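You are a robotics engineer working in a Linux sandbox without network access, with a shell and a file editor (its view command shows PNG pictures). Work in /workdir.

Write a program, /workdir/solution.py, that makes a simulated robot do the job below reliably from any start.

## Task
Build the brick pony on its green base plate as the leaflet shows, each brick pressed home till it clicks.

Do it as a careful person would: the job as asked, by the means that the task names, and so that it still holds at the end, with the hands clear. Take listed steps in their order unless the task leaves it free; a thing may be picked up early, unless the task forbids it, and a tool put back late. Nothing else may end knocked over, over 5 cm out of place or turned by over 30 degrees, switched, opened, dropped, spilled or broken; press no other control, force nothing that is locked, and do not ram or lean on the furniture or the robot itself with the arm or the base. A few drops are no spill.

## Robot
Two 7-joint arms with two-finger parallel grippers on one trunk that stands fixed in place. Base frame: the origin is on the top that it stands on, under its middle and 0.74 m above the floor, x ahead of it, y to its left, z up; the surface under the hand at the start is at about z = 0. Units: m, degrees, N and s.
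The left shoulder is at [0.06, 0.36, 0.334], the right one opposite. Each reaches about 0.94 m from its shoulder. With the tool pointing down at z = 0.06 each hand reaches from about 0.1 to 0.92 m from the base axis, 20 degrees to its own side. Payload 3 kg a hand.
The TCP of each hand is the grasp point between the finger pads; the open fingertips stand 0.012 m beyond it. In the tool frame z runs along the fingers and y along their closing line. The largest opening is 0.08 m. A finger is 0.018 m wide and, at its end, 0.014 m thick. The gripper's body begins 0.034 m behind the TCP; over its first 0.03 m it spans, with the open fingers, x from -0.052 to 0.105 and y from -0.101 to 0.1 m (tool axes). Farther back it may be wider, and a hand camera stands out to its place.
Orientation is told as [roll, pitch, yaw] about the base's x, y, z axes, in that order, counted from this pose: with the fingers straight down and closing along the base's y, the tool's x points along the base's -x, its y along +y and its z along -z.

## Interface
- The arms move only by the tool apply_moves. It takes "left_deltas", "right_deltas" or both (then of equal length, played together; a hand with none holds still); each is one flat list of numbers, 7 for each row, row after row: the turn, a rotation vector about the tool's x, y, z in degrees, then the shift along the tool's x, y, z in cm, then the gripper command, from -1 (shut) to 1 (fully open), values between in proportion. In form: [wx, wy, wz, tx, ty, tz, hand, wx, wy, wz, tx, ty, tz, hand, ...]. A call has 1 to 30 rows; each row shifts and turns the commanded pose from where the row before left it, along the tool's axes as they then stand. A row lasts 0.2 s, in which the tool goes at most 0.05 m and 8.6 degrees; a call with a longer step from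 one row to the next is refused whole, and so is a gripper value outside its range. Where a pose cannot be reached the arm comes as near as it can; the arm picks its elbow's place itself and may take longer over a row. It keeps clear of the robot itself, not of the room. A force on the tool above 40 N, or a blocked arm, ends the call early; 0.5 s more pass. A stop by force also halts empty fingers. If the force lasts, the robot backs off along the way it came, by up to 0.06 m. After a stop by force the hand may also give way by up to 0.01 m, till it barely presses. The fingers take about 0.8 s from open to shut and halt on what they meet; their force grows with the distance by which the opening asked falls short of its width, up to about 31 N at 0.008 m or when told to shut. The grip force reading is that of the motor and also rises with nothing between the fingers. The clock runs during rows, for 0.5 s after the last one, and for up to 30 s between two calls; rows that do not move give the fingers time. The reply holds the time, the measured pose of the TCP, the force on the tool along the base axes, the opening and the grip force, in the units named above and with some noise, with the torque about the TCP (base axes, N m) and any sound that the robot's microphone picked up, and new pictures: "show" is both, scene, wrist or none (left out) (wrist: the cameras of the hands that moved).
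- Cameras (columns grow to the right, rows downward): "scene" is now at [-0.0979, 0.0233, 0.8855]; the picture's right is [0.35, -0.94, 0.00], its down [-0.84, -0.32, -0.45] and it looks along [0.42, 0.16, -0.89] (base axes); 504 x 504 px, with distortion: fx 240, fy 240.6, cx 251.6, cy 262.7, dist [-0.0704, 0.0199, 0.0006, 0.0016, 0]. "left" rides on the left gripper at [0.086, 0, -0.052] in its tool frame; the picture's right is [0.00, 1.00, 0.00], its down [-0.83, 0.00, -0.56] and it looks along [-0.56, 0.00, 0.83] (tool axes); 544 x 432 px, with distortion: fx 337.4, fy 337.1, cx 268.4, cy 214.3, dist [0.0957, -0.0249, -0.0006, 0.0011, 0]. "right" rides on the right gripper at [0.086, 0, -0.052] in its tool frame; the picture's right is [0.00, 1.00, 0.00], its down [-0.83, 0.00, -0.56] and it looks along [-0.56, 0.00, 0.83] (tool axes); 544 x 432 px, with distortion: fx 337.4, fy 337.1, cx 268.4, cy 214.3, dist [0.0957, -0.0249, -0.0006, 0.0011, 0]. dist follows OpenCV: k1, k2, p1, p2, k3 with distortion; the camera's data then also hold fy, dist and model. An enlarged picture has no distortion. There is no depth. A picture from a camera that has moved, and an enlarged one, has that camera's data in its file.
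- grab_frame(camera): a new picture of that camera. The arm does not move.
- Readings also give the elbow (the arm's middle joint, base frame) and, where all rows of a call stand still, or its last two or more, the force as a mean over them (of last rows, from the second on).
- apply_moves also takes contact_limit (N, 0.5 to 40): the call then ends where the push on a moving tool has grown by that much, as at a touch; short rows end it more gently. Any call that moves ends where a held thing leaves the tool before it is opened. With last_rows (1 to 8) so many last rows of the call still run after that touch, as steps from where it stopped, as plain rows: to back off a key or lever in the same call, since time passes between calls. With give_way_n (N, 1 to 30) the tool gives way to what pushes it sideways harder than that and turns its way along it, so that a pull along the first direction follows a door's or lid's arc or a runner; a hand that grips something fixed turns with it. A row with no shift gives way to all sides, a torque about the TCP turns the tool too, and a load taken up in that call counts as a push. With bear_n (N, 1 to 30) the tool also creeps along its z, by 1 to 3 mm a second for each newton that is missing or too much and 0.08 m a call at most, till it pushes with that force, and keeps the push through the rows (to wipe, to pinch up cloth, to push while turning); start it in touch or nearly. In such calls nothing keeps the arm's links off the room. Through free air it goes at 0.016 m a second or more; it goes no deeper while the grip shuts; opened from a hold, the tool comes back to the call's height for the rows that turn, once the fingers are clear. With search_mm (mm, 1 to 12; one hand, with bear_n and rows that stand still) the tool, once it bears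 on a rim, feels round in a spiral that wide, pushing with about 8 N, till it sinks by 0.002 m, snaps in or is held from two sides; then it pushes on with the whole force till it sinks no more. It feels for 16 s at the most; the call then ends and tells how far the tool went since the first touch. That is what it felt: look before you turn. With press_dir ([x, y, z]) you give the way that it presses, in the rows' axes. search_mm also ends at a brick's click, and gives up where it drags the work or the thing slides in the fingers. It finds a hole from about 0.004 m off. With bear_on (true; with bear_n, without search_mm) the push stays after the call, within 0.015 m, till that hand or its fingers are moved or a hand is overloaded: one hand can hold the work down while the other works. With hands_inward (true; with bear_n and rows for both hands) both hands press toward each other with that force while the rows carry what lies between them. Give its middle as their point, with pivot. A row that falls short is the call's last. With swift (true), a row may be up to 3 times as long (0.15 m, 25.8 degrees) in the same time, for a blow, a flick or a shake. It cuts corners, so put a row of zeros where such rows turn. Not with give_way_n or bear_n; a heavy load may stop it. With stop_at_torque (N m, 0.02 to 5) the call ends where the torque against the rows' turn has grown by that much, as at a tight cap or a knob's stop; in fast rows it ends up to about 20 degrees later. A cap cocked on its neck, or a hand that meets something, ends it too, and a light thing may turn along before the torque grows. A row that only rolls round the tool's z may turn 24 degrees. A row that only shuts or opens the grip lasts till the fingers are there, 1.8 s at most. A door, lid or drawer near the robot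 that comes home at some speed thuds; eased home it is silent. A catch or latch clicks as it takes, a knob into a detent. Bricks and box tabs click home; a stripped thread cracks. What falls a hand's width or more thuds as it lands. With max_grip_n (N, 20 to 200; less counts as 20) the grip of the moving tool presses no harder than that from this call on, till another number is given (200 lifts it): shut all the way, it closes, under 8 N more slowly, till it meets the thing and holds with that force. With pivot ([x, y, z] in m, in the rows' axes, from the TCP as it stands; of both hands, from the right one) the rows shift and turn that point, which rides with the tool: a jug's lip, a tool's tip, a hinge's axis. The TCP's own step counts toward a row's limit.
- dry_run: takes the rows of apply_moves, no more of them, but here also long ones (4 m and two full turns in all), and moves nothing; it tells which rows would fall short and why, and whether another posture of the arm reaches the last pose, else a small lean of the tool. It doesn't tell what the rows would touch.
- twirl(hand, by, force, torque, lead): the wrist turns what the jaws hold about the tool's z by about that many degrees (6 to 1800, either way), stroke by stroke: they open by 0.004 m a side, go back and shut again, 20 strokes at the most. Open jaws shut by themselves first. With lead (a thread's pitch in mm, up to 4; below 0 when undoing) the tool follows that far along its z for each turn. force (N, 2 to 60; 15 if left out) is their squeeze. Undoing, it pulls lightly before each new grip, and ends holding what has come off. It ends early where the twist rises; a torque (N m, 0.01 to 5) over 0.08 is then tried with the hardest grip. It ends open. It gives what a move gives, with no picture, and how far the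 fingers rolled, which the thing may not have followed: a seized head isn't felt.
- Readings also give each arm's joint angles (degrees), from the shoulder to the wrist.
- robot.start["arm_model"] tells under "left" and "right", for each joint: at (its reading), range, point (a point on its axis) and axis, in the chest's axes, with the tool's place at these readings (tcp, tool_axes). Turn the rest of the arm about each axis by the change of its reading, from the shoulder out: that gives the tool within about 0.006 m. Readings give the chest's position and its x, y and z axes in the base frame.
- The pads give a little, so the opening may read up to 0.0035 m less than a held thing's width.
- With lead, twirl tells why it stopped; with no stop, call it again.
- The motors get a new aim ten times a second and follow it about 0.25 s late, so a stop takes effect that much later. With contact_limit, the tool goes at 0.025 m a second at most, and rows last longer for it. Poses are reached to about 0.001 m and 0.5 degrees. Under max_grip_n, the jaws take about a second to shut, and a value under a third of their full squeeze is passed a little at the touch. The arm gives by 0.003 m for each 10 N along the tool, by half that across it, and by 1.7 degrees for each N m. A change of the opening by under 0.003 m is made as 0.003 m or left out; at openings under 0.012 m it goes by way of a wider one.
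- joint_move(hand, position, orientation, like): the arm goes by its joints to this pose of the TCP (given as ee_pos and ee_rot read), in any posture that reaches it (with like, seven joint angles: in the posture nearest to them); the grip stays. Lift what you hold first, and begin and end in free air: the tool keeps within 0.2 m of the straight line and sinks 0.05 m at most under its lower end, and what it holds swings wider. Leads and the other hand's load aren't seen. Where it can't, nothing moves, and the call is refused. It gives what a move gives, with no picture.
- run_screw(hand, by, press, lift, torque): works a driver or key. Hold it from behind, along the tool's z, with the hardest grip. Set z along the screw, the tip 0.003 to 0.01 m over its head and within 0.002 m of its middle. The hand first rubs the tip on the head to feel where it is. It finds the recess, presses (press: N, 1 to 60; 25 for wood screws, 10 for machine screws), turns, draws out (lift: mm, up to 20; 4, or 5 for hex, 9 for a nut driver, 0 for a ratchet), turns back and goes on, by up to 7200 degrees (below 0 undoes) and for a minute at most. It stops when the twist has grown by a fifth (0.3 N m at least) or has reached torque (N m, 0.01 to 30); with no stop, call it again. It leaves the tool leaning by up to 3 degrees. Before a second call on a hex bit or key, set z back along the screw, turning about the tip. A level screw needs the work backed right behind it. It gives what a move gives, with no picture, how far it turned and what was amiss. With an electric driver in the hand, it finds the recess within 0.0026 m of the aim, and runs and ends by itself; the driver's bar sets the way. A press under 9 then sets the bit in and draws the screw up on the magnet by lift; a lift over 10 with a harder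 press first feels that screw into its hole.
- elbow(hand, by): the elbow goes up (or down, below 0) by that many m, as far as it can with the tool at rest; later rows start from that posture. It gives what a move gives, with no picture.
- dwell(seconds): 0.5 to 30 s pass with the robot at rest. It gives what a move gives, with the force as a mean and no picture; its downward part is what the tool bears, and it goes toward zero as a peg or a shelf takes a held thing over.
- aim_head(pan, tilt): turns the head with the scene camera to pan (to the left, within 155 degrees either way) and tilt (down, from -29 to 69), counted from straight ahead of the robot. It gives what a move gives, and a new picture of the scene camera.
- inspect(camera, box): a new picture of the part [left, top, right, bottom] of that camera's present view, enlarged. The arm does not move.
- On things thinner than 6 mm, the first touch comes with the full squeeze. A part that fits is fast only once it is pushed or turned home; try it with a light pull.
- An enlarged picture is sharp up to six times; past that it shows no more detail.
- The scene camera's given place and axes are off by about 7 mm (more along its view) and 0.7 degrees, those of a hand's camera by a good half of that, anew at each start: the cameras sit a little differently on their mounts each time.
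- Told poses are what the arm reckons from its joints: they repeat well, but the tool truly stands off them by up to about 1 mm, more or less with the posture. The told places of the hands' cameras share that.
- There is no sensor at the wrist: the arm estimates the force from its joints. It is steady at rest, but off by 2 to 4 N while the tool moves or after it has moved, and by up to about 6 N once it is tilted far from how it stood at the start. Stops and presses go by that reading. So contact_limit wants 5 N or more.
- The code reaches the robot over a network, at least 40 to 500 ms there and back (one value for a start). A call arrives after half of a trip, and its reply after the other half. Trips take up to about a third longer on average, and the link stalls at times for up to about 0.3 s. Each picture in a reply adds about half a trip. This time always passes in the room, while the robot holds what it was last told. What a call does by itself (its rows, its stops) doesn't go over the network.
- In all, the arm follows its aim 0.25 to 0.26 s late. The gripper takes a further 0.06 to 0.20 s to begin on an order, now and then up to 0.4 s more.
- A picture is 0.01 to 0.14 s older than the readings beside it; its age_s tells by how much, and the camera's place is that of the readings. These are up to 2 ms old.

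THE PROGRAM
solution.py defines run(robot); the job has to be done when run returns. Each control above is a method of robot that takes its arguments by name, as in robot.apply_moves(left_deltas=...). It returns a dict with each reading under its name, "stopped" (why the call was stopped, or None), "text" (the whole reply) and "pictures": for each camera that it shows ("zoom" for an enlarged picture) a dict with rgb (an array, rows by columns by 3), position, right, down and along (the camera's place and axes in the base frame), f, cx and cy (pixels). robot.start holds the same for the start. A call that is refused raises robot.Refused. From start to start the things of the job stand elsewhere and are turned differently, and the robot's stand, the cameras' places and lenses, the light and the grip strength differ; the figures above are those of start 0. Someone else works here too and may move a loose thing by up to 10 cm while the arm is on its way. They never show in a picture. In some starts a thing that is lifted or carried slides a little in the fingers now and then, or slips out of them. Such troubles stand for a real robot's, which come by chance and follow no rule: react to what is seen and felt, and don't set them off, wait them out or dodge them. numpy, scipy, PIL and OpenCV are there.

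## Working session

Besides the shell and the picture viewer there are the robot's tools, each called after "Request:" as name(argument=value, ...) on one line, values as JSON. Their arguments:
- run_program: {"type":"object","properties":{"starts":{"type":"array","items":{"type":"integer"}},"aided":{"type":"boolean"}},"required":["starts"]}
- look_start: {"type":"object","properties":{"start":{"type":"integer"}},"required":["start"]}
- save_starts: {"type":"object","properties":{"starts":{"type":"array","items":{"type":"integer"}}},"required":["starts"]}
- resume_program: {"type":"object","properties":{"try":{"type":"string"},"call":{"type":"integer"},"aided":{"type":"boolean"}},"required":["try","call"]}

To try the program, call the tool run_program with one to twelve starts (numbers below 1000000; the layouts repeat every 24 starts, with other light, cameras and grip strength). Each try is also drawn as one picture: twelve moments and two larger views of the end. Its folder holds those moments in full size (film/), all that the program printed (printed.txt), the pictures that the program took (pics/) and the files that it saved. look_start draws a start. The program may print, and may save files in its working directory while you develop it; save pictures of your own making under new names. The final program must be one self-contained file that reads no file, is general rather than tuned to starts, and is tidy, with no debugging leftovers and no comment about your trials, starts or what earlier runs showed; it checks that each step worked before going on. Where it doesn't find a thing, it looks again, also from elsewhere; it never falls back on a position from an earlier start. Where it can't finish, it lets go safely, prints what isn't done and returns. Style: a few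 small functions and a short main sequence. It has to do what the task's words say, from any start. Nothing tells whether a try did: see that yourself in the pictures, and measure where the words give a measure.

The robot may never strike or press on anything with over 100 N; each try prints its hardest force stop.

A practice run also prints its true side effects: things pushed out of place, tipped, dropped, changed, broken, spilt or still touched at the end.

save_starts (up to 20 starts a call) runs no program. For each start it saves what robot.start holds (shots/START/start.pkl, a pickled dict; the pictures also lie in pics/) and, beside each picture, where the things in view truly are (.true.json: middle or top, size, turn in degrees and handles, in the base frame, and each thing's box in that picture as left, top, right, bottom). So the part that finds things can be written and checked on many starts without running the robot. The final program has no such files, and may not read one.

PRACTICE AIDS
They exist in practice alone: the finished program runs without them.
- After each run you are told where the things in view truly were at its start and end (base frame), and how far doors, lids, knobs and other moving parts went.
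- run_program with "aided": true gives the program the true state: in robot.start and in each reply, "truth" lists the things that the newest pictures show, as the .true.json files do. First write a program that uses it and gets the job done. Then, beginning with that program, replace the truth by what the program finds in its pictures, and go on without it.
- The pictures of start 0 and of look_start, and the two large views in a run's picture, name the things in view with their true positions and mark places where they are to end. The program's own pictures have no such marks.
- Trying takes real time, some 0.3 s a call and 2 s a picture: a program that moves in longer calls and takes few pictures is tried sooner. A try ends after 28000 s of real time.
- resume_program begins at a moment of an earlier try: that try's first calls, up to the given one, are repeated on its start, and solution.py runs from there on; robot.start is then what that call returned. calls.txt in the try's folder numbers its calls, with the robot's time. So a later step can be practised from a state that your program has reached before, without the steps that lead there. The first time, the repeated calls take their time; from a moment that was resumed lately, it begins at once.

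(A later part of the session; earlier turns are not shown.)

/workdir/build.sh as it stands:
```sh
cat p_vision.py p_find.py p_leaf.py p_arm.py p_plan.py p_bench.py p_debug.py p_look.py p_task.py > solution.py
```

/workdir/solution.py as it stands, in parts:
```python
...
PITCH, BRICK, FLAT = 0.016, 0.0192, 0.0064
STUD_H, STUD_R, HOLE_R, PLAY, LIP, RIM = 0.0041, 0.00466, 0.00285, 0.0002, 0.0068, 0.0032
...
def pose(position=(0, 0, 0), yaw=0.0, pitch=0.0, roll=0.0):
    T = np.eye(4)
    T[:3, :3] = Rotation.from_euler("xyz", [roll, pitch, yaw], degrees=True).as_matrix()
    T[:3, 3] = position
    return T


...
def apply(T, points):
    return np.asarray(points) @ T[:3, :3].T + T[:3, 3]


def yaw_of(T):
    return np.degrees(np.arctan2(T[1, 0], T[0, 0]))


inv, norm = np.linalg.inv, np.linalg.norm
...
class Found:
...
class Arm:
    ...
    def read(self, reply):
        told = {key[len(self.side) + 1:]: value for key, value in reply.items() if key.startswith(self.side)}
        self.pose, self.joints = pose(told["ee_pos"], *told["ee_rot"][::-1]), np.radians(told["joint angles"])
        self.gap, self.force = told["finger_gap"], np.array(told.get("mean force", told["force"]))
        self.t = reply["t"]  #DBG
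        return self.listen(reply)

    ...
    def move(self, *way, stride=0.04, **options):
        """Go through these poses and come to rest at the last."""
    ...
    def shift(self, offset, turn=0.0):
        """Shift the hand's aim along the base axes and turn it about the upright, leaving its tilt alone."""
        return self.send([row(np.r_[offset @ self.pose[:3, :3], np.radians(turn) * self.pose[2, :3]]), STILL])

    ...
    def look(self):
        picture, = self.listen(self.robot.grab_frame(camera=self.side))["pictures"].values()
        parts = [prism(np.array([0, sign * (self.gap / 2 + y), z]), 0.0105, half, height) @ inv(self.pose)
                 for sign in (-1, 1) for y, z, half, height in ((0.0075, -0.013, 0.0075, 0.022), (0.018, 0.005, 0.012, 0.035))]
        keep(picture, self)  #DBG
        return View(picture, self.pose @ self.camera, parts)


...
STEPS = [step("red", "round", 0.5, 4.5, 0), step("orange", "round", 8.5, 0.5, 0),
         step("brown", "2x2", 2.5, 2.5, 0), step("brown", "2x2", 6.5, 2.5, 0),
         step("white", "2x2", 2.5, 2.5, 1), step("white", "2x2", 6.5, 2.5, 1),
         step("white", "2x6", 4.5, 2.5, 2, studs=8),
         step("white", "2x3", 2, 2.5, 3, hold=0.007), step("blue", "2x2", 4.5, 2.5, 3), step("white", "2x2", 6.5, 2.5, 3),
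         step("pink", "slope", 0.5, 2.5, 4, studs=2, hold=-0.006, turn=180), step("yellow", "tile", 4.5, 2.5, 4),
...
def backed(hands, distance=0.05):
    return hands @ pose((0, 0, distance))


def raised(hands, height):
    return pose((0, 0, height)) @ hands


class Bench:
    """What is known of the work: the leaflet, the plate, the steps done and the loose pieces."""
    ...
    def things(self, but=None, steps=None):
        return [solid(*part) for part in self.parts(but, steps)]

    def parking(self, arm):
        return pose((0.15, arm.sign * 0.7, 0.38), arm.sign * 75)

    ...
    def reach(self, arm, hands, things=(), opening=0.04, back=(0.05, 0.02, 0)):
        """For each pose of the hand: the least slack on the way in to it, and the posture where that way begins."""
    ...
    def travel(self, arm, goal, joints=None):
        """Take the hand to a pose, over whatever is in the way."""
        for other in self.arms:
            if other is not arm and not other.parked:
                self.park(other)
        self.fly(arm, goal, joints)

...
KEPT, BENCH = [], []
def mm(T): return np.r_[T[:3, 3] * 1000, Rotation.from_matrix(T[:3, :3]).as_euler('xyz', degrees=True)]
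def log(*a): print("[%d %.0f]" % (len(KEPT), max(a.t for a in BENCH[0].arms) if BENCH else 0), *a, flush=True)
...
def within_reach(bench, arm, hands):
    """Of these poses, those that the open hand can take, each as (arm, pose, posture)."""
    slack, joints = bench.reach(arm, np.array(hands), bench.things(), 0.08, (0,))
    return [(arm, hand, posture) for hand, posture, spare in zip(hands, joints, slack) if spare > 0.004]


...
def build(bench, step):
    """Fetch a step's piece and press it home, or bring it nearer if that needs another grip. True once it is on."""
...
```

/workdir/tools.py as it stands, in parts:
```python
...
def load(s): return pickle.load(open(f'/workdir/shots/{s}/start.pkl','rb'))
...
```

```bash
cd /workdir && awk '/=== step 15/{f=1} f' runs/026_start41/printed.txt | grep -vE "elbow|colours|piece \[|grip|fly" | cut -c1-130 | head -130
```

```text
[107 1179] === step 15 pink slope
[108 1179] pick pink slope 0 right [159.67 118.07  18.    -0.     0.    16.82] hold [ -6.   0.  18.   0.   0. 180.]
[110 1218] held [ 0.91  0.01 -0.86  0.05  0.16  0.05] 0.84
[110 1218] plate [-1.35 -1.21 -0.64  0.28  0.25 -0.03] 0.80 near [-0.02  0.04  0.01] 0.75
[111 1221] plate [-0.21 -0.21 -0.56  0.28  0.31 -0.02] 0.81 near [0.18 0.04 0.02] 0.70
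[111 1224]   miss 2 [-0.52 -0.33  0.43] 0.08 [-0.09  0.16] [ 0.6 -1.8  0.3]
[111 1225]   push [-0.07 -0.4   2.47 -0.09  0.16 -0.08] [ 0.7 -2.6  3.4]
[111 1226]   push [-0.07 -0.4   2.07 -0.09  0.16 -0.08] [ 0.3 -2.8  4.5]
[111 1227] told ['heard: pop']
[111 1227]   push [-0.15 -0.61  1.47 -0.09  0.16 -0.08] [-0.2 -2.6  5.3]
[111 1228] told ['heard: click']
[111 1228]   push [-0.06 -0.62 -0.04 -0.19  0.16 -0.08] [-0.7 -3.3  6.5]
[111 1230]   push [-0.09 -0.62 -0.04 -0.19  0.26 -0.08] [-1.8 -4.3 10.9]
[111 1230]   push [-0.17 -0.53 -0.03 -0.19  0.16  0.02] [-2.9 -4.3 13.6]
[111 1232]   push [-0.49 -0.36 -0.03 -0.19  0.16  0.02] [-2.2 -5.  15.5]
[111 1232] seen 1 [ 1.3 -3.5  7.9]
[111 1235] again 15 7 1
[111 1243] borne [ 0.49 -0.32 -5.3  -0.3  -0.3   0.38] [-2.06 -2.96  9.5 ] 1
[111 1245] again 2 5 1
[111 1254] borne [-0.68  0.33 -5.59 -0.08  0.3   0.08] [-3.31 -2.67 16.3 ] 1
[111 1256] again 3 7 1
[111 1263] borne [ 0.81 -0.65 -5.3   0.2   0.1  -0.02] [-1.2  -2.75 15.62] 1
[111 1266] === step 16 white slope
[112 1266] pick white slope 0 right [ 337.78 -358.62   18.     -0.     15.    -21.77] hold [ -4.   0.  18.   0.  15. 180.]
[113 1296] === step 16 white slope
[114 1296] pick white slope 0 right [299.83  23.5   18.     0.     0.   -87.26] hold [-6.  0. 18.  0.  0.  0.]
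[116 1331] held [ 1.58  0.05 -1.08  0.04  0.01  0.19] 0.86
[116 1331] plate [ 0.55  0.38  0.13  0.2   0.18 -0.  ] 0.82 near [-0.01 -0.03 -0.04] 0.87
[117 1334] plate [-0.14 -0.08 -0.07  0.23  0.27  0.01] 0.82 near [-0.01 -0.03 -0.02] 0.86
[117 1336]   miss 1 [-0.37  0.18  0.11] 0.22 [ 0.11 -0.06] [ 1.9 -1.3 -0.3]
[117 1337]   push [-0.04  0.44  2.39  0.11 -0.06 -0.22] [ 1.7 -1.2  2.5]
[117 1338]   push [-0.06  0.34  2.28  0.11  0.04 -0.22] [ 1.2 -1.8  3.6]
[117 1339]   push [ 0.02  0.55  0.67  0.11  0.04 -0.12] [ 0.2 -1.4  4.4]
[117 1340] told ['heard: click']
[117 1340]   push [-0.02  0.68 -0.24  0.21  0.14 -0.12] [-1.  -1.6  6.8]
[117 1341]   push [ 0.02  0.62 -0.22  0.31  0.04 -0.12] [-1.9  0.2 10. ]
[117 1342]   push [-0.01  0.62 -0.24  0.31  0.14 -0.12] [-3.6 -1.  14.5]
[117 1343]   push [ 0.07  0.52 -0.25  0.31  0.24 -0.22] [-3.7 -1.3 16.5]
[117 1344] seen 1 [-0.3 -2.5  5.4]
[117 1347] again 16 6 1
[117 1355] borne [ 1.16  0.25 -5.3   0.    0.3   0.08] [-1.97 -2.2   9.28] 1
[117 1357] again 2 5 1
[117 1366] borne [-1.04 -0.38 -5.1  -0.11  0.5  -0.02] [-2.   -2.74 16.11] 1
[117 1368] again 3 7 1
[117 1378] borne [ 1.16 -0.56 -4.7  -0.1   0.2  -0.22] [-2.9  -6.15 16.38] 1
[117 1380] === step 17 pink plate
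[118 1380] pick pink plate 0 right [ 255.49 -365.05   15.6    -0.     38.      3.13] hold [ 0.   0.  15.6  0.  38.   0. ]
[119 1412] === step 17 pink plate
[120 1412] pick pink plate 0 right [300.    20.    12.6    0.     0.   -32.26] hold [ 0.   0.  12.6  0.   0.   0. ]
[122 1436] held [ 1.35  0.03 -0.89 -0.08 -0.09  0.08] 0.81
[122 1436] plate [-0.91 -1.03  0.19  0.28  0.5   0.04] 0.81 near [ 0.27  0.   -0.06] 0.82
[123 1439] plate [ 0.1   0.05 -0.51  0.28  0.35 -0.03] 0.80 near [ 0.92  0.03 -0.02] 0.95
[123 1442]   miss 1 [ 0.33 -0.01  0.21] -0.07 [ 0.04 -0.07] [-0.1 -1.6  0.4]
[123 1443]   push [-0.06  0.44  3.09  0.04 -0.07  0.17] [ 0.3 -1.2  3.3]
[123 1444]   push [ 0.21  0.05  3.   -0.06 -0.17  0.07] [ 0.  -1.8  7.8]
[123 1445]   push [ 0.26 -0.35  2.7  -0.06 -0.17  0.07] [-2.3 -3.1 12.5]
[123 1446]   push [ 0.17 -0.29  2.6  -0.16 -0.27  0.17] [-0.2 -1.2 12.7]
[123 1447]   push [ 0.07 -0.21  1.2  -0.16 -0.27  0.17] [-0.2 -1.7 11.2]
[123 1448] told ['heard: click']
[123 1448]   push [-0.13 -0.32 -0.01 -0.06 -0.17  0.07] [-1.2 -2.2 14.9]
[123 1449]   push [-0.05 -0.28 -0.11  0.04 -0.07  0.07] [-1.5 -5.1 17.8]
[123 1450]   push [-0.04 -0.38 -0.31  0.04 -0.07  0.07] [-2.4 -5.7 20.2]
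[123 1451]   push [ 0.09 -0.49 -0.3  -0.06 -0.17  0.07] [-3.3 -6.5 23.1]
[123 1452] seen 1 [ 0.7 -0.3  7.5]
[123 1455] short [ 0.18 -0.88  3.    0.1  -0.4   0.  ] [-0.9 -1.1 -1.7] [ 35.  -6.   4. 150.   0.  37. -44.]
[123 1456] again 17 7 1
[123 1464] borne [ 0.34 -0.28 -5.2  -0.   -0.1  -0.03] [-1.02 -5.05 15.76] 1
[123 1466] again 2 4 1
[123 1474] borne [-0.94  0.42 -5.23 -0.03  0.2  -0.13] [-2.77 -2.23 15.58] 1
[123 1477] again 3 7 1
[123 1486] borne [ 0.63 -0.95 -5.5   0.   -0.2   0.07] [-3.04 -4.67 15.63] 1
[123 1488] === step 18 white peg
[124 1488] pick white peg 0 right [232.   172.84  18.     0.    -0.   179.  ] hold [ 0.  0. 18.  0.  0. 90.]
[126 1505] held [ 1.29 -0.02 -1.21  0.07  0.05  0.  ] 0.74
[126 1505] plate [ 1.76 -0.72 -0.53  0.24  0.08  0.13] 0.78 near [ 0.04  0.02 -0.14] 0.78
[127 1509] plate [ 0.26 -0.18 -0.4   0.2  -0.05 -0.02] 0.79 near [ 0.04 -0.06 -0.15] 0.77
[127 1513]   miss 2 [-0.04 -0.23  0.27] -0.00 [-0.14 -0.27] [-0.2 -0.5  0.5]
[127 1514]   push [ 0.43 -0.24  3.73 -0.04 -0.17  0.01] [-1.5 -2.4  6.3]
[127 1515]   push [ 0.44 -0.34  3.73 -0.04 -0.17  0.01] [-2.2 -2.9  8.8]
[128 1517] plate [ 0.01  0.37 -0.45  0.31  0.01 -0.02] 0.79 near [ 0.05 -0.04 -0.19] 0.76
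[128 1519]   miss 1 [-0.34  0.08 -0.  ] -0.00 [-0.29 -0.34] [ 0.2 -0.5 -1.7]
[128 1520]   push [ 0.11 -0.17  3.   -0.19 -0.24  0.07] [-1.2 -0.4  1.5]
[128 1521]   push [ 0.23 -0.1   2.3  -0.29 -0.34  0.07] [-1.3 -0.8  4.8]
[128 1522]   push [ 0.15 -0.22  1.5  -0.29 -0.34  0.07] [-1.2 -0.8  4.8]
[128 1523]   push [ 0.04 -0.13  0.7  -0.29 -0.34  0.07] [-1.6 -1.3  4.4]
[128 1524] told ['heard: click']
[128 1524]   push [ 0.26 -0.31  0.1  -0.29 -0.34  0.07] [-1.8 -1.8  4.2]
[128 1525]   push [ 0.35 -0.5   0.   -0.29 -0.24  0.07] [-2.7 -2.5  8.3]
[128 1526]   push [ 0.49 -0.78  0.01 -0.29 -0.24  0.07] [-3.3 -3.1 10.8]
[128 1527] seen 1 [ 2.3 -2.   4. ]
[128 1530] again 18 7 1
[128 1539] borne [ 0.3  -0.15 -5.6  -0.2  -0.3  -0.02] [-1.43 -2.25  6.16] 1
[128 1541] again 2 2 1
[128 1551] borne [-2.12 -0.8  -4.98  0.1   0.1  -0.02] [-4.6  -1.28 15.96] 1
[128 1553] again 3 7 1
[128 1561] told ['heard: pop']
[128 1561] borne [ 0.16 -0.88 -5.6  -0.4  -0.    0.08] [-1.22 -1.3  15.44] 2
[128 1562] told ['heard: click']
[128 1563] === step 19 white peg
[129 1563] pick white peg 0 right [ 93.41 195.2   18.    -0.   -28.   134.7 ] hold [  0.   0.  18.   0. -28. 135.]
[130 1594] === step 19 white peg
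[131 1594] pick white peg 0 right [320.    40.    18.     0.     0.     6.99] hold [  0.   0.  18.   0.   0. -90.]
[133 1608] swung? [ 1.33  0.07 -1.03 -0.06  0.68 -0.04] 0.60 0.57
[133 1608] held [ 0.79  0.12 -0.63 -0.02  0.01 -0.  ] 0.57
[133 1608] plate [-1.63  0.98  0.03  1.16  0.32 -0.28] 0.80 near [ 0.08 -0.12  0.05] 0.77
[134 1612] plate [ 0.22  0.07 -0.14  1.21  0.31 -0.02] 0.81 near [ 0.08 -0.16  0.01] 0.81
[134 1614]   miss 1 [-0.57 -0.08 -0.18] 0.00 [-0.16 -0.02] [ 0.1 -1.5 -0.7]
[134 1615]   push [ 0.37  0.33  2.68 -0.16 -0.12 -0.03] [ 0.9 -1.1  2.2]
[134 1616]   push [ 0.58  0.25  2.18 -0.16 -0.12 -0.03] [ 0.5 -1.1  4.5]
[134 1617]   push [ 0.63  0.44  1.48 -0.16 -0.02 -0.03] [ 0.3 -1.1  4.7]
[134 1618] told ['heard: click']
[134 1618]   push [ 0.55  0.3  -0.02 -0.16 -0.02 -0.03] [ 0.  -1.2  6. ]
[134 1620]   push [ 0.65  0.31 -0.02 -0.16 -0.02 -0.03] [-0.2 -1.2  7.4]
[134 1620]   push [ 0.51  0.26 -0.02 -0.26 -0.22 -0.03] [-1.5 -0.4 11.8]
[134 1622] seen 1 [ 0.3 -0.9  5.4]
[134 1624] again 19 7 1
[134 1633] borne [ 0.88  0.25 -5.1   0.    0.2  -0.12] [-1.09 -0.64  6.19] 1
[134 1635] again 2 1 1
[134 1645] borne [-1.12 -0.05 -4.99 -0.15  0.3  -0.22] [-3.25 -2.4  16.39] 1
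[134 1647] again 3 7 1
[134 1657] told ['heard: pop']
[134 1657] borne [ 1.01 -0.41 -5.3  -0.1  -0.4  -0.22] [-1.8  -3.39 15.15] 2
[134 1659] again 19 7 2
[134 1667] borne [ 0.51  0.   -5.3  -0.1   0.2  -0.22] [-0.9  -1.7   6.37] 2
[134 1669] again 2 1 2
[134 1678] borne [-0.05  0.09 -5.21 -0.17  0.3  -0.32] [-2.54 -2.83 16.36] 2
[134 1680] again 3 7 2
[134 1691] borne [ 1.12 -0.5  -5.3  -0.1  -0.4  -0.22] [-2.61 -2.44 15.26] 2
Not done: a joint has not clicked
[135 1698] plate seen [ 388.85 -122.49    0.8     0.63    0.51   82.81] 0.7688733189757728 0.46305531327877747
```

```bash
cd /workdir && for r in runs/02[0-6]_start*; do awk -v r=$r '/=== step/{s=$5" "$6" "$7} /heard:.*pop/{print r, s, $0}' $r/printed.txt | cut -c1-110; done
```

```text
runs/020_start12 19 white peg [146 1501] told ['heard: pop, pop, pop']
runs/020_start17 13 white 2x3 [94 881] told ['heard: pop']
runs/020_start17 15 pink slope [117 1132] told ['heard: pop']
runs/020_start17 15 pink slope [136 1289] told ['heard: pop, pop, pop, thud, thud']
runs/026_start35 17 pink plate [97 1125] told ['heard: pop']
runs/026_start36 10 pink slope [72 856] told ['heard: pop']
runs/026_start36 10 pink slope [73 870] told ['heard: pop']
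runs/026_start39 3 brown 2x2 [32 450] told ['heard: pop']
runs/026_start41 15 pink slope [111 1227] told ['heard: pop']
runs/026_start41 18 white peg [128 1561] told ['heard: pop']
runs/026_start41 19 white peg [134 1657] told ['heard: pop']
runs/026_start45 16 white slope [132 1270] told ['heard: pop']
runs/026_start45 17 pink plate [154 1528] told ['heard: pop']
runs/026_start45 17 pink plate [167 1640] told ['heard: pop']
runs/026_start45 17 pink plate [249 2400] told ['heard: pop, click, pop, pop, pop, pop, click, click', 'stoppe
```

```bash
cd /workdir && for s in 35 36 39; do echo == $s; grep -vE "elbow|colours|piece \[|grip|fly" runs/026_start$s/printed.txt | grep -B9 -A12 "heard: pop" | cut -c1-130; done
```

```text
== 35
[93 1085] told ['heard: click']
[93 1085]   push [ 0.23 -0.85  0.07 -0.01  0.16  0.24] [-1.5 -0.4  7.2]
[93 1086] seen 0 [ 0.4 -1.2  6.1]
[93 1090] === step 17 pink plate
[94 1090] pick pink plate 0 left [478.35 -93.68  12.6    0.    -0.    12.96] hold [ 0.   0.  12.6  0.   0.   0. ]
[96 1117] held [ 0.5   0.12 -0.14 -0.04  0.07 -0.34] 0.83
[96 1117] plate [-0.56 -0.45  0.42 -0.06  0.28 -0.02] 0.78 near [ 0.24 -0.02  0.1 ] 0.80
[97 1120] plate [ 0.36 -0.12  0.14 -0.07  0.14 -0.06] 0.79 near [ 0.65 -0.09  0.04] 0.86
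[97 1123]   miss 1 [-0.37  0.12  0.09] -0.24 [-0.05  0.23] [-1.  -1.3  1.7]
[97 1125] told ['heard: pop']
[97 1125]   push [-0.86  0.09  3.31 -0.05  0.23  0.24] [0.2 0.  5.8]
[97 1126] told ['heard: click']
[97 1126]   push [-0.71 -0.08  2.81 -0.05  0.23  0.24] [-1.   0.6  8.5]
[97 1127]   push [-0.37 -0.33  1.31 -0.15  0.23  0.24] [-1.   0.  10.5]
[97 1128] told ['heard: click']
[97 1128]   push [-0.55 -0.55  0.11 -0.05  0.13  0.24] [-0.5  1.4 10.8]
[97 1129] seen 0 [ 0.5 -0.1  5.5]
[97 1133] === step 18 white peg
[98 1133] pick white peg 0 left [513.57 314.93  18.     0.     0.    -0.38] hold [  0.   0.  18.   0.   0. -90.]
[100 1156] swung? [ 0.63  0.04 -0.16 -0.03  0.97 -0.02] 0.67 0.64
[100 1156] held [ 0.14  0.02  0.17 -0.03  0.1  -0.  ] 0.64
[100 1156] plate [-1.28  0.94  0.23  0.51  0.29 -0.07] 0.79 near [ 0.05 -0.09  0.14] 0.80
== 36
[68 824] === step 10 pink slope
[69 824] pick pink slope 0 left [480.48 434.75  18.     0.     0.   121.37] hold [-6.  0. 18.  0.  0.  0.]
[71 848] held [ 0.69 -0.06 -0.22  0.    0.14 -0.6 ] 0.86
[71 848] plate [ 0.46 -1.86  0.37 -0.22 -0.31  0.1 ] 0.81 near [-0.02  0.04  0.05] 0.82
[72 850] plate [-0.14 -0.12  0.63 -0.19 -0.33  0.01] 0.84 near [-0.02  0.05  0.06] 0.82
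[72 852]   miss 1 [ 0.18 -0.24  0.13] -0.10 [-0.1  -0.12] [-0.4 -0.6  0.7]
[72 853]   push [-0.24 -0.12  3.67 -0.1  -0.12  0.1 ] [-1.8 -1.1  3.9]
[72 854]   push [-0.14 -0.1   3.67 -0.1  -0.12  0.1 ] [-2.2  0.1  6.5]
[72 855]   push [-0.14 -0.07  3.67  0.   -0.12  0.1 ] [-3.3  0.8  9.3]
[72 856] told ['heard: pop']
[72 856]   push [ 0.25  0.01  3.47  0.   -0.12  0.1 ] [-3.8  0.7 11.6]
[73 858] plate [-0.    0.22  0.71 -0.17 -0.3  -0.04] 0.79 near [ 0.8   0.08 -0.01] 0.78
[73 861]   miss 2 [ 0.29 -0.1  -0.47] -0.22 [-0.07 -0.11] [-0.4 -0.3 -0.2]
[73 862]   push [ 0.14 -0.42  3.97  0.03 -0.01  0.22] [-1.1  0.2  4.6]
[73 863]   push [ 0.14 -0.42  3.87  0.03 -0.01  0.22] [-1.5  1.2  6.6]
[73 864]   push [ 0.12 -0.32  3.87  0.03 -0.01  0.22] [-2.3  1.8  9.6]
[73 865]   push [-0.07 -0.3   0.87 -0.07 -0.01  0.22] [-0.3  0.5  3.7]
[73 866]   push [ 0.15 -0.36  0.17 -0.07 -0.01  0.22] [0.6 0.9 6.6]
[73 867]   push [ 0.1  -0.33  0.06 -0.27  0.08  0.22] [-2.6  2.2 11.7]
[73 868] told ['heard: click']
[73 868]   push [ 0.16 -0.16 -0.18 -0.18  0.48  0.22] [-3.5  2.3 16.2]
[73 869] seen 1 [-0.9  0.3  5.8]
[73 870] told ['heard: pop']
[73 872] again 10 10 2
[73 880] told ['heard: click']
[73 880] borne [ 0.63  0.09 -5.   -0.   -0.2  -0.2 ] [-2.28 -0.76  9.24] 1
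[73 882] again 2 10 1
[73 890] told ['heard: click']
[73 890] borne [ 0.85  1.24 -4.7   0.    0.2  -0.2 ] [-1.98  4.12 15.56] 0
[73 892] === step 11 yellow tile
[74 892] pick yellow tile 0 left [112.64 -60.59  15.42  -0.    28.   -39.37] hold [  0.     0.    15.42   0.    28.   -90.  ]
[75 916] === step 11 yellow tile
[76 916] pick yellow tile 0 left [ 360.    -40.     12.6     0.      0.   -143.16] hold [  0.    0.   12.6   0.    0.  180. ]
[78 934] held [ 0.52  0.07 -0.07  0.08 -0.04 -0.23] 0.96
[78 934] plate [-1.06 -0.9   0.24 -0.18 -0.34  0.08] 0.82 near [ 0.07 -0.01  0.02] 0.82
== 39
[31 438]   push [ 0.46  0.39  4.2  -0.25 -0.29 -0.12] [-0.9 -3.2 11. ]
[31 439] told ['heard: click']
[31 439]   push [ 0.56  0.48  3.2  -0.15 -0.19 -0.12] [-0.9 -4.7 15.1]
[31 440]   push [ 1.24  0.82  3.11  0.05 -0.29 -0.12] [-0.9 -3.  17.3]
[31 441]   push [ 1.27  0.82  3.01  0.05 -0.39 -0.12] [-1.9 -4.6 18.6]
[31 443]   push [ 1.53  0.84  2.71  0.05 -0.49 -0.12] [-0.5 -2.4 17.8]
[31 444]   push [ 1.95  1.01  2.21  0.05 -0.59 -0.12] [-4.4 -7.6 28.7]
[32 446] plate [-0.84 -0.32  5.65 -0.63  1.06 -0.15] 0.81 near [-0.09  0.02 -0.02] 0.79
[32 449]   miss 1 [ 0.45 -0.25  0.26] -0.00 [-0.65  0.45] [ 0.4 -0.6 -1.2]
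[32 450] told ['heard: pop']
[32 450]   push [ 0.99  0.13  2.83 -0.55  0.35 -0.  ] [-1.7 -0.4  2.2]
[32 452]   push [ 1.12  0.19  2.83 -0.55  0.35 -0.  ] [-3.1 -1.8  6.6]
[32 453]   push [ 1.19  0.28  2.73 -0.55  0.25 -0.  ] [-1.8 -3.2 10.5]
[32 454]   push [ 1.26  0.37  2.74 -0.55  0.15 -0.  ] [-3.3 -4.5 15.7]
[32 455] told ['heard: click']
[32 455]   push [ 1.75  0.73  2.53 -0.25 -0.05 -0.  ] [-4.7 -3.5 18.7]
[32 456]   push [ 1.91  0.88  2.33 -0.25 -0.05 -0.  ] [-5.8 -4.2 23.3]
[32 458]   push [ 2.07  0.9   2.23 -0.25  0.15 -0.  ] [-6.  -3.6 24.4]
[32 459]   push [ 2.26  0.91  2.03 -0.25  0.25 -0.  ] [-7.5 -4.3 28.4]
[32 460] seen 0 [-1.1  1.4  7.1]
[32 463] short [ 1.21  0.36  3.41 -0.   -0.    0.1 ] [-1.3 -0.5  0.6] [ 34.  21.   9. 138. -10.  21.  30.]
[32 464] === step 4 white 2x2
```

```bash
cd /workdir && export OMP_NUM_THREADS=1 && cat show.py tools.py && python show.py 026_start45 132 133 138 139 140 141
```

```text
import sys, pickle, numpy as np
from tools import sheet
d=sys.argv[1]; ims=[pickle.load(open(f'runs/{d}/k{int(k):03d}.pkl','rb'))['picture']['rgb'] for k in sys.argv[2:]]
sheet(ims,min(3,len(ims)),'v/show.png')
import pickle, json, numpy as np, cv2
from PIL import Image
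def load(s): return pickle.load(open(f'/workdir/shots/{s}/start.pkl','rb'))
def truth(s,c='scene'): return json.load(open(f'/workdir/shots/{s}/pics/000_{c}.true.json'))['things']
def sheet(ims, cols, path, scale=1):
    h=max(i.shape[0] for i in ims); w=max(i.shape[1] for i in ims)
    rows=(len(ims)+cols-1)//cols
    S=np.zeros((rows*h,cols*w,3),np.uint8)
    for k,i in enumerate(ims):
        r,c=divmod(k,cols); S[r*h:r*h+i.shape[0],c*w:c*w+i.shape[1]]=i
    if scale!=1: S=cv2.resize(S,None,fx=scale,fy=scale,interpolation=cv2.INTER_AREA if scale<1 else cv2.INTER_CUBIC)
    Image.fromarray(S).save(path)
import glob
def mosaic(files, F, W, H):
    S=np.zeros((H,W,3),np.uint8)
    for f in files:
        im=np.array(Image.open(f).convert('RGB')); j=json.load(open(f[:-4]+'.json'))
        k=F/j['f']
        M=np.array([[k,0,W/2-k*j['cx']],[0,k,H/2-k*j['cy']]])
        w=cv2.warpAffine(im,M,(W,H),flags=cv2.INTER_CUBIC); m=cv2.warpAffine(np.ones(im.shape[:2],np.float32),M,(W,H))>0.99
        S[m]=w[m]
    return S
```

View /workdir/v/show.png

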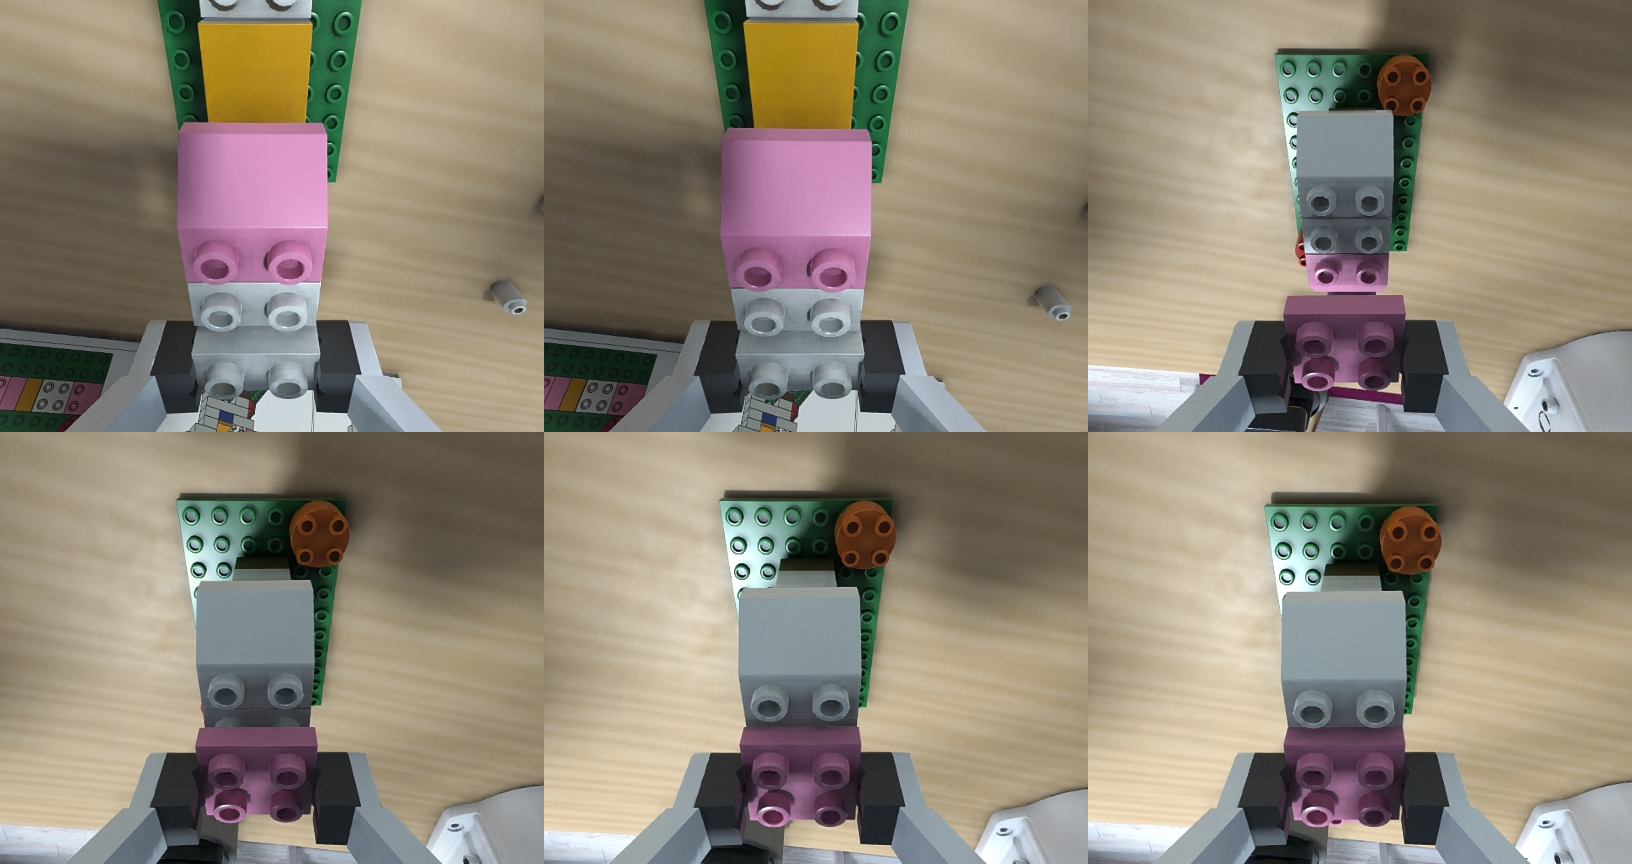

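```bash
cd /workdir && cat > t47.py <<'E'
import re,glob,numpy as np,sys
from collections import defaultdict
np.set_printoptions(precision=2,suppress=True,linewidth=200)
def vec(s): return np.array(re.findall(r'-?\d+\.?\d*',s),float)
def attempts(pat='runs/02[3-9]_start*'):
    out=[]
    for r in sorted(glob.glob(pat)):
        cur=None
        for l in open(r+'/printed.txt'):
            b=re.findall(r'\[([^\]]*)\]',l)
            if '=== step' in l: step=int(l.split()[4])
            elif ' pick ' in l: side=l.split()[6]; hold=vec(b[2]); n=0
            elif ' held [' in l: held=vec(b[1]); hs=float(l.split()[-1])
            elif '  miss ' in l:
                cur=dict(run=r[5:],step=step,side=side,yaw=hold[5],n=n,rest=vec(b[3]),miss=vec(b[1]),push=[],click=None,pop=False,held=held,hs=hs,k=int(b[0].split()[0])); n+=1; out.append(cur)
            elif '  push ' in l: cur['push'].append(np.r_[vec(b[1]),vec(b[2])-cur['rest']])
            elif 'heard' in l and cur is not None:
                if 'click' in l and cur['click'] is None: cur['click']=len(cur['push'])
                if 'pop' in l: cur['pop']=True
            elif '] seen' in l: cur=None
    for a in out: a['push']=np.array(a['push'])
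    return out
if __name__=='__main__':
    A=attempts()
    for s in range(20):
        a=[x for x in A if x['step']==s]
        first=[x for x in a if x['n']==0]
        ok=[x for x in a if x['click'] is not None and x['click']<len(x['push'])]
        top=[max([p[8] for p in x['push'][:x['click']] if p[2]>3.45],default=0) for x in ok]
        print(s,'n',len(first),'tries',len(a),'clickF',np.percentile([x['push'][x['click']][8] for x in ok],(0,50,100)),'ontop F before click',np.sort(top)[::-1][:7],'failed h',np.array([x['push'][-1][2] for x in a if x['click'] is None]))
E
python t47.py
```

```text
0 n 22 tries 22 clickF [ 8.1  11.55 16.4 ] ontop F before click [2.8 0.  0.  0.  0.  0.  0. ] failed h []
1 n 21 tries 21 clickF [ 7.4 11.8 19.1] ontop F before click [7.1 3.4 2.7 2.3 2.2 0.  0. ] failed h []
2 n 21 tries 23 clickF [ 5.1 12.1 17.7] ontop F before click [0 0 0 0 0 0 0] failed h [3.94 4.  ]
3 n 21 tries 25 clickF [ 1.3 11.4 19.9] ontop F before click [15.3  9.2  2.7  0.   0.   0.   0. ] failed h [3.8  4.37 3.41]
4 n 21 tries 22 clickF [ 7.5 12.9 18.3] ontop F before click [5.1 2.7 1.8 0.  0.  0.  0. ] failed h [4.08]
5 n 21 tries 22 clickF [ 7.6 13.2 18.1] ontop F before click [3.5 3.1 2.8 2.5 0.  0.  0. ] failed h [2.64 3.42]
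6 n 18 tries 19 clickF [ 0.5 20.9 25.3] ontop F before click [16.5  9.1  8.8  5.9  0.5  0.   0. ] failed h [3.73]
7 n 16 tries 20 clickF [ 0.7  10.65 14.5 ] ontop F before click [7.3 0.  0.  0.  0.  0.  0. ] failed h [4.02 4.06 4.15 4.18]
8 n 16 tries 18 clickF [ 7.3  12.55 18.4 ] ontop F before click [3.1 0.  0.  0.  0.  0.  0. ] failed h [4.32 4.1 ]
9 n 16 tries 18 clickF [ 8.9 11.2 15.3] ontop F before click [4.4 3.6 3.4 0.  0.  0.  0. ] failed h [4.18 4.21]
10 n 16 tries 18 clickF [ 4.   6.7 16.4] ontop F before click [9.8 2.9 0.  0.  0.  0.  0. ] failed h [3.47 4.33]
11 n 16 tries 22 clickF [10.2 12.3 21.8] ontop F before click [9.3 0.  0.  0.  0.  0.  0. ] failed h [3.87 3.3  3.38 3.47 3.22 4.25]
12 n 16 tries 17 clickF [ 8.4  11.45 27.3 ] ontop F before click [1.6 0.  0.  0.  0.  0.  0. ] failed h [3.86]
13 n 16 tries 19 clickF [ 7.1 11.8 14.3] ontop F before click [0 0 0 0 0 0 0] failed h [4.44 3.75 4.18]
14 n 16 tries 20 clickF [ 3.7   6.75 10.9 ] ontop F before click [3.7 2.1 1.1 0.  0.  0.  0. ] failed h [4.59 3.49 4.   3.98]
15 n 16 tries 18 clickF [1.7 6.2 9.4] ontop F before click [0 0 0 0 0 0 0] failed h [3.64 4.16]
16 n 16 tries 17 clickF [ 3.8  6.4 10.1] ontop F before click [3.9 0.  0.  0.  0.  0.  0. ] failed h [4.02]
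17 n 16 tries 20 clickF [ 6.8 11.5 14.7] ontop F before click [7.8 2.8 0.  0.  0.  0.  0. ] failed h [3.67 3.56 4.36 3.7 ]
18 n 15 tries 22 clickF [3.9 4.9 7.7] ontop F before click [0 0 0 0 0 0 0] failed h [4.26 3.92 3.96 3.61 3.99 4.21 3.73]
19 n 16 tries 23 clickF [1.6 4.  7.8] ontop F before click [0 0 0 0 0 0 0] failed h [2.86 2.85 2.8  2.79 2.73 2.73 2.39 4.03]
```

```bash
cd /workdir && cat > t48.py <<'E'
from t47 import *
A=attempts()
def hand(x,v):
    c,s=np.cos(np.radians(x['yaw'])),np.sin(np.radians(x['yaw'])); return np.array([c*v[0]+s*v[1],-s*v[0]+c*v[1],v[2]])
for run in sorted({x['run'] for x in A}):
    for side in ('left','right'):
        a=[x for x in A if x['run']==run and x['side']==side]
        ok=np.array([hand(x,x['push'][0]) for x in a if x['click'] is not None and x['push'][0][2]<3.45])
        cz=[x['push'][x['click']][2] for x in a if x['click'] is not None and x['click']<len(x['push'])]
        if len(ok)>2: print(run[:11],side[0],len(ok),ok.mean(0),ok.std(0),'clickz %.2f %.2f'%(np.median(cz),np.std(cz)),'| fails',' '.join('%d:%s'%(x['step'],np.array2string(hand(x,x['push'][0]),precision=1)) for x in a if x['push'][0][2]>=3.45))
E
python t48.py | cut -c1-260
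```

```text
023_start25 l 12 [0.1  0.08 3.04] [0.37 0.4  0.27] clickz 0.09 0.22 | fails 0:[ 1.5 -0.6  3.5] 17:[-0.8  0.5  3.6] 17:[0.3 0.6 4.5]
023_start25 r 7 [ 0.25 -0.23  3.07] [0.35 0.32 0.26] clickz -0.15 0.16 | fails 9:[ 0.5 -0.9  4.2]
023_start26 l 5 [ 0.01 -0.06  2.95] [0.27 0.18 0.24] clickz -0.08 0.19 | fails 7:[ 1.  -0.9  4. ] 9:[0.1 0.1 3.7]
023_start26 r 14 [-0.16  0.08  3.06] [0.5  0.26 0.23] clickz -0.02 0.16 | fails 
023_start27 l 10 [ 0.19 -0.29  3.2 ] [0.44 0.3  0.2 ] clickz 0.18 0.28 | fails 3:[ 0.3 -0.2  3.6] 8:[-0.2 -0.8  4.4] 11:[ 0.7 -1.   4. ] 11:[-0.4 -1.1  3.5] 16:[ 0.5 -0.2  3.5]
023_start27 r 7 [0.18 0.15 3.03] [0.29 0.59 0.32] clickz -0.10 0.28 | fails 13:[0.1 0.8 4.4] 13:[-0.4  1.2  3.8]
023_start28 l 15 [0.08 0.11 3.05] [0.31 0.34 0.32] clickz 0.17 0.57 | fails 4:[0.5 0.1 3.6] 5:[0.5 0.1 3.5] 6:[0.5 0.5 4.3] 7:[0.4 0.2 3.5] 17:[-0.1 -0.1  3.6]
023_start29 l 6 [ 0.22 -0.03  3.17] [0.28 0.31 0.33] clickz 0.32 0.26 | fails 0:[-0.2 -0.   3.5] 14:[-0.1  0.   3.8]
023_start29 r 12 [ 0.24 -0.19  2.91] [0.33 0.31 0.21] clickz -0.07 0.19 | fails 18:[-0.   0.7  4.3] 18:[-0.   0.1  3.9] 18:[0.2 0.7 4. ]
023_start30 l 4 [0.24 0.19 2.82] [0.35 0.44 0.24] clickz -0.10 0.12 | fails 4:[-0.3  1.   4.2]
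023_start30 r 11 [0.29 0.05 3.05] [0.35 0.43 0.21] clickz 0.06 0.31 | fails 1:[-0.4 -0.1  3.5] 6:[0.2 0.2 3.5] 9:[ 0.9 -0.1  4.3] 12:[ 0.1 -0.3  3.5] 14:[0.5 0.9 3.5] 17:[0.6 0.7 3.5]
023_start31 l 7 [-0.03  0.35  3.07] [0.26 0.41 0.25] clickz -0.10 0.28 | fails 6:[-0.1  0.2  3.6]
023_start31 r 12 [ 0.1  -0.04  2.96] [0.27 0.44 0.3 ] clickz -0.04 0.34 | fails 18:[-0.5 -0.1  3.7] 18:[ 0.9 -0.3  4. ] 18:[0.1 0.3 4.2]
023_start32 l 8 [0.21 0.13 2.93] [0.18 0.4  0.23] clickz -0.02 0.20 | fails 
023_start32 r 10 [ 0.16 -0.09  3.02] [0.38 0.3  0.19] clickz -0.01 0.33 | fails 5:[-0.2 -0.3  3.5] 6:[0.1 0.6 3.6] 14:[-0.3 -0.8  4.6] 14:[-0.6 -0.3  3.5]
024_start37 l 3 [ 0.48 -0.02  3.11] [0.24 0.23 0.34] clickz 0.43 0.12 | fails 
025_start33 r 3 [0.22 0.32 3.07] [0.48 0.23 0.37] clickz 0.05 0.04 | fails 3:[-0.3  0.1  3.9]
025_start37 l 3 [ 0.65 -0.06  3.2 ] [0.11 0.11 0.09] clickz 0.01 0.20 | fails 1:[-0.1 -0.9  3.6] 5:[ 0.3 -0.4  3.5]
025_start38 l 3 [0.08 0.   3.13] [0.3  0.32 0.08] clickz -0.01 0.22 | fails 1:[0.3 0.1 3.5]
025_start44 l 4 [ 0.33 -0.2   2.98] [0.54 0.4  0.08] clickz -0.11 0.19 | fails 
026_start34 l 10 [0.15 0.09 3.02] [0.24 0.46 0.25] clickz -0.05 0.20 | fails 9:[0.  0.4 3.5] 19:[ 0.7 -0.9  4. ]
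026_start34 r 9 [ 0.25 -0.11  2.83] [0.28 0.16 0.28] clickz -0.27 0.31 | fails 
026_start35 l 8 [-0.1  -0.03  3.01] [0.34 0.4  0.28] clickz 0.07 0.90 | fails 11:[0.4 0.1 3.6]
026_start35 r 9 [ 0.14 -0.06  2.87] [0.27 0.28 0.27] clickz 0.13 0.28 | fails 1:[ 0.1 -0.3  3.6] 14:[ 0.2 -0.   3.8]
026_start36 l 15 [-0.06 -0.09  3.07] [0.39 0.38 0.23] clickz -0.06 0.27 | fails 6:[ 0.2 -0.4  3.5] 7:[-0.5  0.7  4.1] 10:[-0.2 -0.1  3.7] 10:[ 0.1 -0.4  4. ] 15:[-0.8 -0.1  3.6]
026_start36 r 3 [-0.16  0.05  3.15] [0.24 0.65 0.26] clickz -0.09 0.20 | fails 
026_start39 l 5 [ 0.08 -0.03  3.09] [0.37 0.34 0.19] clickz -0.02 0.22 | fails 9:[ 0.2 -0.6  3.5] 10:[0.3 0.8 3.5]
026_start39 r 13 [ 0.16 -0.05  2.94] [0.5  0.37 0.29] clickz 0.00 1.10 | fails 3:[0.3 0.2 5.9]
026_start41 l 4 [0.12 0.03 2.98] [0.29 0.28 0.33] clickz -0.05 0.19 | fails 4:[ 0.2 -0.1  3.6] 13:[-0.6 -0.2  4.3]
026_start41 r 13 [-0.08  0.04  2.85] [0.39 0.36 0.34] clickz -0.04 0.24 | fails 3:[-0.2 -0.1  4.4] 3:[0.6 0.1 3.6] 3:[ 0.5 -0.2  4.4] 6:[ 0.4 -0.2  3.6] 7:[-1.  -1.1  4. ] 18:[-0.2 -0.4  3.7]
026_start42 l 10 [0.25 0.12 3.04] [0.16 0.37 0.16] clickz -0.01 0.23 | fails 
026_start42 r 10 [ 0.01 -0.05  2.99] [0.41 0.29 0.36] clickz -0.18 0.17 | fails 11:[-0.2 -0.3  3.6]
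026_start45 l 11 [ 0.28 -0.04  3.05] [0.37 0.42 0.2 ] clickz -0.03 0.15 | fails 2:[0.  0.8 4. ] 7:[-0.6  0.2  4.3] 8:[-0.2 -0.9  4. ] 8:[-0.3  0.4  4.2] 10:[ 0.4 -0.5  4.3] 11:[ 0.1 -0.5  3.5] 11:[ 0.3 -0.9  4. ]
026_start45 r 6 [0.35 0.11 2.8 ] [0.44 0.19 0.33] clickz 0.03 0.14 | fails 14:[-0.1  0.3  3.8] 14:[-0.3 -0.4  4.1] 15:[-0.   0.2  4.2] 16:[ 0.7 -0.4  3.8] 17:[-0.8 -0.8  5.1]
026_start48 l 14 [0.15 0.06 3.13] [0.39 0.51 0.17] clickz 0.05 0.24 | fails 6:[ 0.6 -1.   4.1] 12:[-0.8  0.1  3.9]
026_start48 r 6 [0.19 0.03 3.07] [0.36 0.37 0.2 ] clickz -0.04 0.13 | fails 
```

```bash
cd /workdir && grep -nE " 12(2[0-9]|3[0-6])\.[0-9]" runs/026_start41/calls.txt | cut -c1-120; echo; grep -nE " 12(6[0-9]|7[0-9]|8[0-6])\.[0-9]" runs/026_start45/calls.txt | cut -c1-120; head -5 runs/026_start45/calls.txt | cut -c1-200; python - <<'E'
from tools import *
s=load(21); print(s.keys()); print(s['arm_model']['left']); print(s['pictures']['left'].keys())
E
```

```text
668:668 1221.0 s apply_moves
669:669 1221.2 s grab_frame
670:670 1223.2 s apply_moves
671:671 1224.2 s apply_moves
672:672 1225.2 s apply_moves
673:673 1226.3 s apply_moves
674:674 1227.4 s apply_moves
675:675 1228.5 s apply_moves
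676:676 1229.5 s apply_moves
677:677 1230.5 s apply_moves
678:678 1231.5 s apply_moves
679:679 1232.5 s apply_moves
680:680 1233.9 s apply_moves
681:681 1235.4 s apply_moves
682:682 1235.6 s dry_run

730:730 1262.3 s apply_moves
731:731 1262.5 s grab_frame
732:732 1264.9 s apply_moves
733:733 1265.0 s grab_frame
734:734 1266.8 s apply_moves
735:735 1267.8 s apply_moves
736:736 1268.8 s apply_moves
737:737 1269.9 s apply_moves
738:738 1270.9 s apply_moves
739:739 1271.9 s apply_moves
740:740 1272.0 s grab_frame
741:741 1274.3 s apply_moves
742:742 1275.4 s apply_moves
743:743 1276.4 s apply_moves
744:744 1277.4 s apply_moves
745:745 1278.4 s apply_moves
746:746 1279.5 s apply_moves
747:747 1280.5 s apply_moves
748:748 1281.5 s apply_moves
749:749 1282.5 s apply_moves
750:750 1283.8 s apply_moves
751:751 1284.0 s dry_run
1 0.2 s dry_run
2 6.2 s apply_moves
3 7.4 s elbow
4 7.6 s dry_run
5 14.2 s apply_moves
dict_keys(['stopped', 'text', 't', 'left_ee_pos', 'left_ee_rot', 'left_force', 'left_ft_torque', 'left_finger_gap', 'left_grasp_force', 'left_joint angles', 'left_elbow', 'right_ee_pos', 'right_ee_rot', 'right_force', 'right_ft_torque', 'right_finger_gap', 'right_grasp_force', 'right_joint angles', 'right_elbow', 'chest position', 'chest axes', 'head pan, tilt', 'pictures', 'arm_model'])
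{'at': [-3.51, -4.42, 1.25, 133.92, 0.11, 50.55, -2.35], 'range': [[-164.0, 164.0], [-99.0, 99.0], [-164.0, 164.0], [6.0, 174.0], [-164.0, 164.0], [-33.0, 179.0], [-209.0, 119.0]], 'point': [[0.06, 0.36, 0.0], [0.06, 0.36, 0.0], [0.0357, 0.3585, 0.3151], [0.1179, 0.3617, 0.3215], [0.4664, 0.3758, 0.1408], [0.4664, 0.3758, 0.1408], [0.5542, 0.3794, 0.0338]], 'axis': [[0.0, 0.0, -1.0], [-0.0613, 0.9981, 0.0], [0.0769, 0.0047, -0.997], [-0.0395, 0.9992, 0.0017], [-0.771, -0.0316, 0.6361], [-0.0407, 0.9992, 0.0003], [0.0008, -0.0002, 1.0]], 'slides': [False, False, False, False, False, False, False], 'tcp': [0.5541, 0.3795, -0.0662], 'tool_axes': [[-1.0, 0.0004, 0.0008], [0.0004, 1.0, 0.0002], [-0.0008, 0.0002, -1.0]]}
dict_keys(['position', 'right', 'down', 'along', 'f', 'cx', 'cy', 'fy', 'dist', 'model', 'age_s', 'rgb'])
```

```bash
cd /workdir && cat > resume.py <<'E'
"""python resume.py RUN K NDONE UNCLICKED exp.py : builds solution.py that restores the bench of picture K and runs experiment(bench)"""
import sys,pickle,os,numpy as np
from tools import load
run,k,ndone,unclicked,exp=sys.argv[1],int(sys.argv[2]),int(sys.argv[3]),int(sys.argv[4]),sys.argv[5]
os.system('sh build.sh')
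get=lambda k: pickle.load(open(f'runs/{run}/k{k:03d}.pkl','rb'))
d=get(k); cams={}
for j in range(k,0,-1):
    e=get(j)
    if 'side' in e: cams.setdefault(e['side'],e['camera'].tolist())
    if len(cams)==2: break
s=load(int(run.split('start')[1])%24)
st=dict(arm_model=s['arm_model'],cams=cams,plate=d['plate'].tolist(),leaflet=d['leaflet'].tolist(),loose=[(c,h,T.tolist(),float(sc)) for c,h,T,sc in d['loose']],
        load=d.get('load') and (d['load'][0],d['load'][1].tolist()))
open('solution.py','a').write(f'''

ST={st!r}
class Wrap:
    def __init__(s, robot):
        s._r = robot; pic = dict(position=[0,0,0], right=[1,0,0], down=[0,1,0], along=[0,0,1])
        s.start = dict(robot.dwell(seconds=0.5), arm_model=ST["arm_model"], pictures=dict(left=pic, right=pic))
    def __getattr__(s, name): return getattr(s._r, name)
def run(robot):
    global note_leaflet, scene_picture
    note_leaflet = scene_picture = lambda *a: None
    bench = Bench(Wrap(robot)); BENCH.append(bench)
    bench.plate, bench.leaflet, bench.plate_known = np.array(ST["plate"]), np.array(ST["leaflet"]), True
    bench.loose = [Found(c, h, np.array(T), sc) for c, h, T, sc in ST["loose"]]
    bench.done = STEPS[:{ndone}]; bench.sounds["click"] = {ndone}; bench.sounds["pop"] = {unclicked}
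    for arm in bench.arms:
        arm.camera = np.array(ST["cams"][arm.side]); arm.parked = norm((arm.pose - bench.parking(arm))[:3, 3]) < 0.02
    experiment(bench)
'''+open(exp).read())
E
cat > x1.py <<'E'
def side_look(bench, z=0.11, turns=(90, -90)):
    for turn in turns:
        point = apply(bench.plate, (0.03, 0, z))
        hands = [pose(point, yaw_of(bench.plate) + turn + more, lean) @ pose((0.0, 0, 0.06)) for lean in (50, 40, 30, 20, 10) for more in (0, 20, -20)]
        for arm, hand, joints in [o for arm in sorted(bench.arms, key=lambda a: a.parked) for o in within_reach(bench, arm, hands)][:1]:
            arm.opening = 0.08
            bench.travel(arm, hand, joints); arm.look(); log("side", mm(hand))
def poke(bench, column, top, limit, y=0):
    hands = np.array([bench.plate @ pose(((column - 4.5) * PITCH, y, top + 0.012 + 0.004), yaw) for yaw in (0, 180)])
    ways = [(2 * arm.parked + 0.1 * norm(joints - arm.joints), arm, hands[i], joints) for arm in bench.arms
            for i, (slack, joints) in enumerate(zip(*bench.reach(arm, hands, bench.things(), 0, (0.03, 0)))) if slack > 0]
    _, arm, hand, joints = min(ways, key=lambda way: way[0])
    arm.opening = 0
    bench.travel(arm, backed(hand, 0.03), joints); arm.move(hand); rest = arm.force.copy()
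    log("poke", column, limit)
    for _ in range(22):
        arm.shift(np.array([0, 0, -0.001]))
        if arm.force[2] - rest[2] > 1.5: log("  ", mm(inv(hand) @ arm.pose)[:3] + [0, 0, 4], arm.force - rest)
        if arm.force[2] - rest[2] > limit or bench.unclicked() <= 0: break
    arm.shift(np.array([0, 0, 0.015])); arm.move(raised(hand, 0.03))
TOP = FLAT + 7 * BRICK + STUD_H
E
cp x1.py x2.py; cat >> x2.py <<'E'
def experiment(bench):
    side_look(bench)
    for column, limit in ((5.9, 25), (7, 25)):
        if bench.unclicked() > 0:
            poke(bench, column, TOP, limit)
            side_look(bench)
E
python resume.py 026_start45 133 17 1 x2.py && python -c "import solution"
```

```text
(no output)
```

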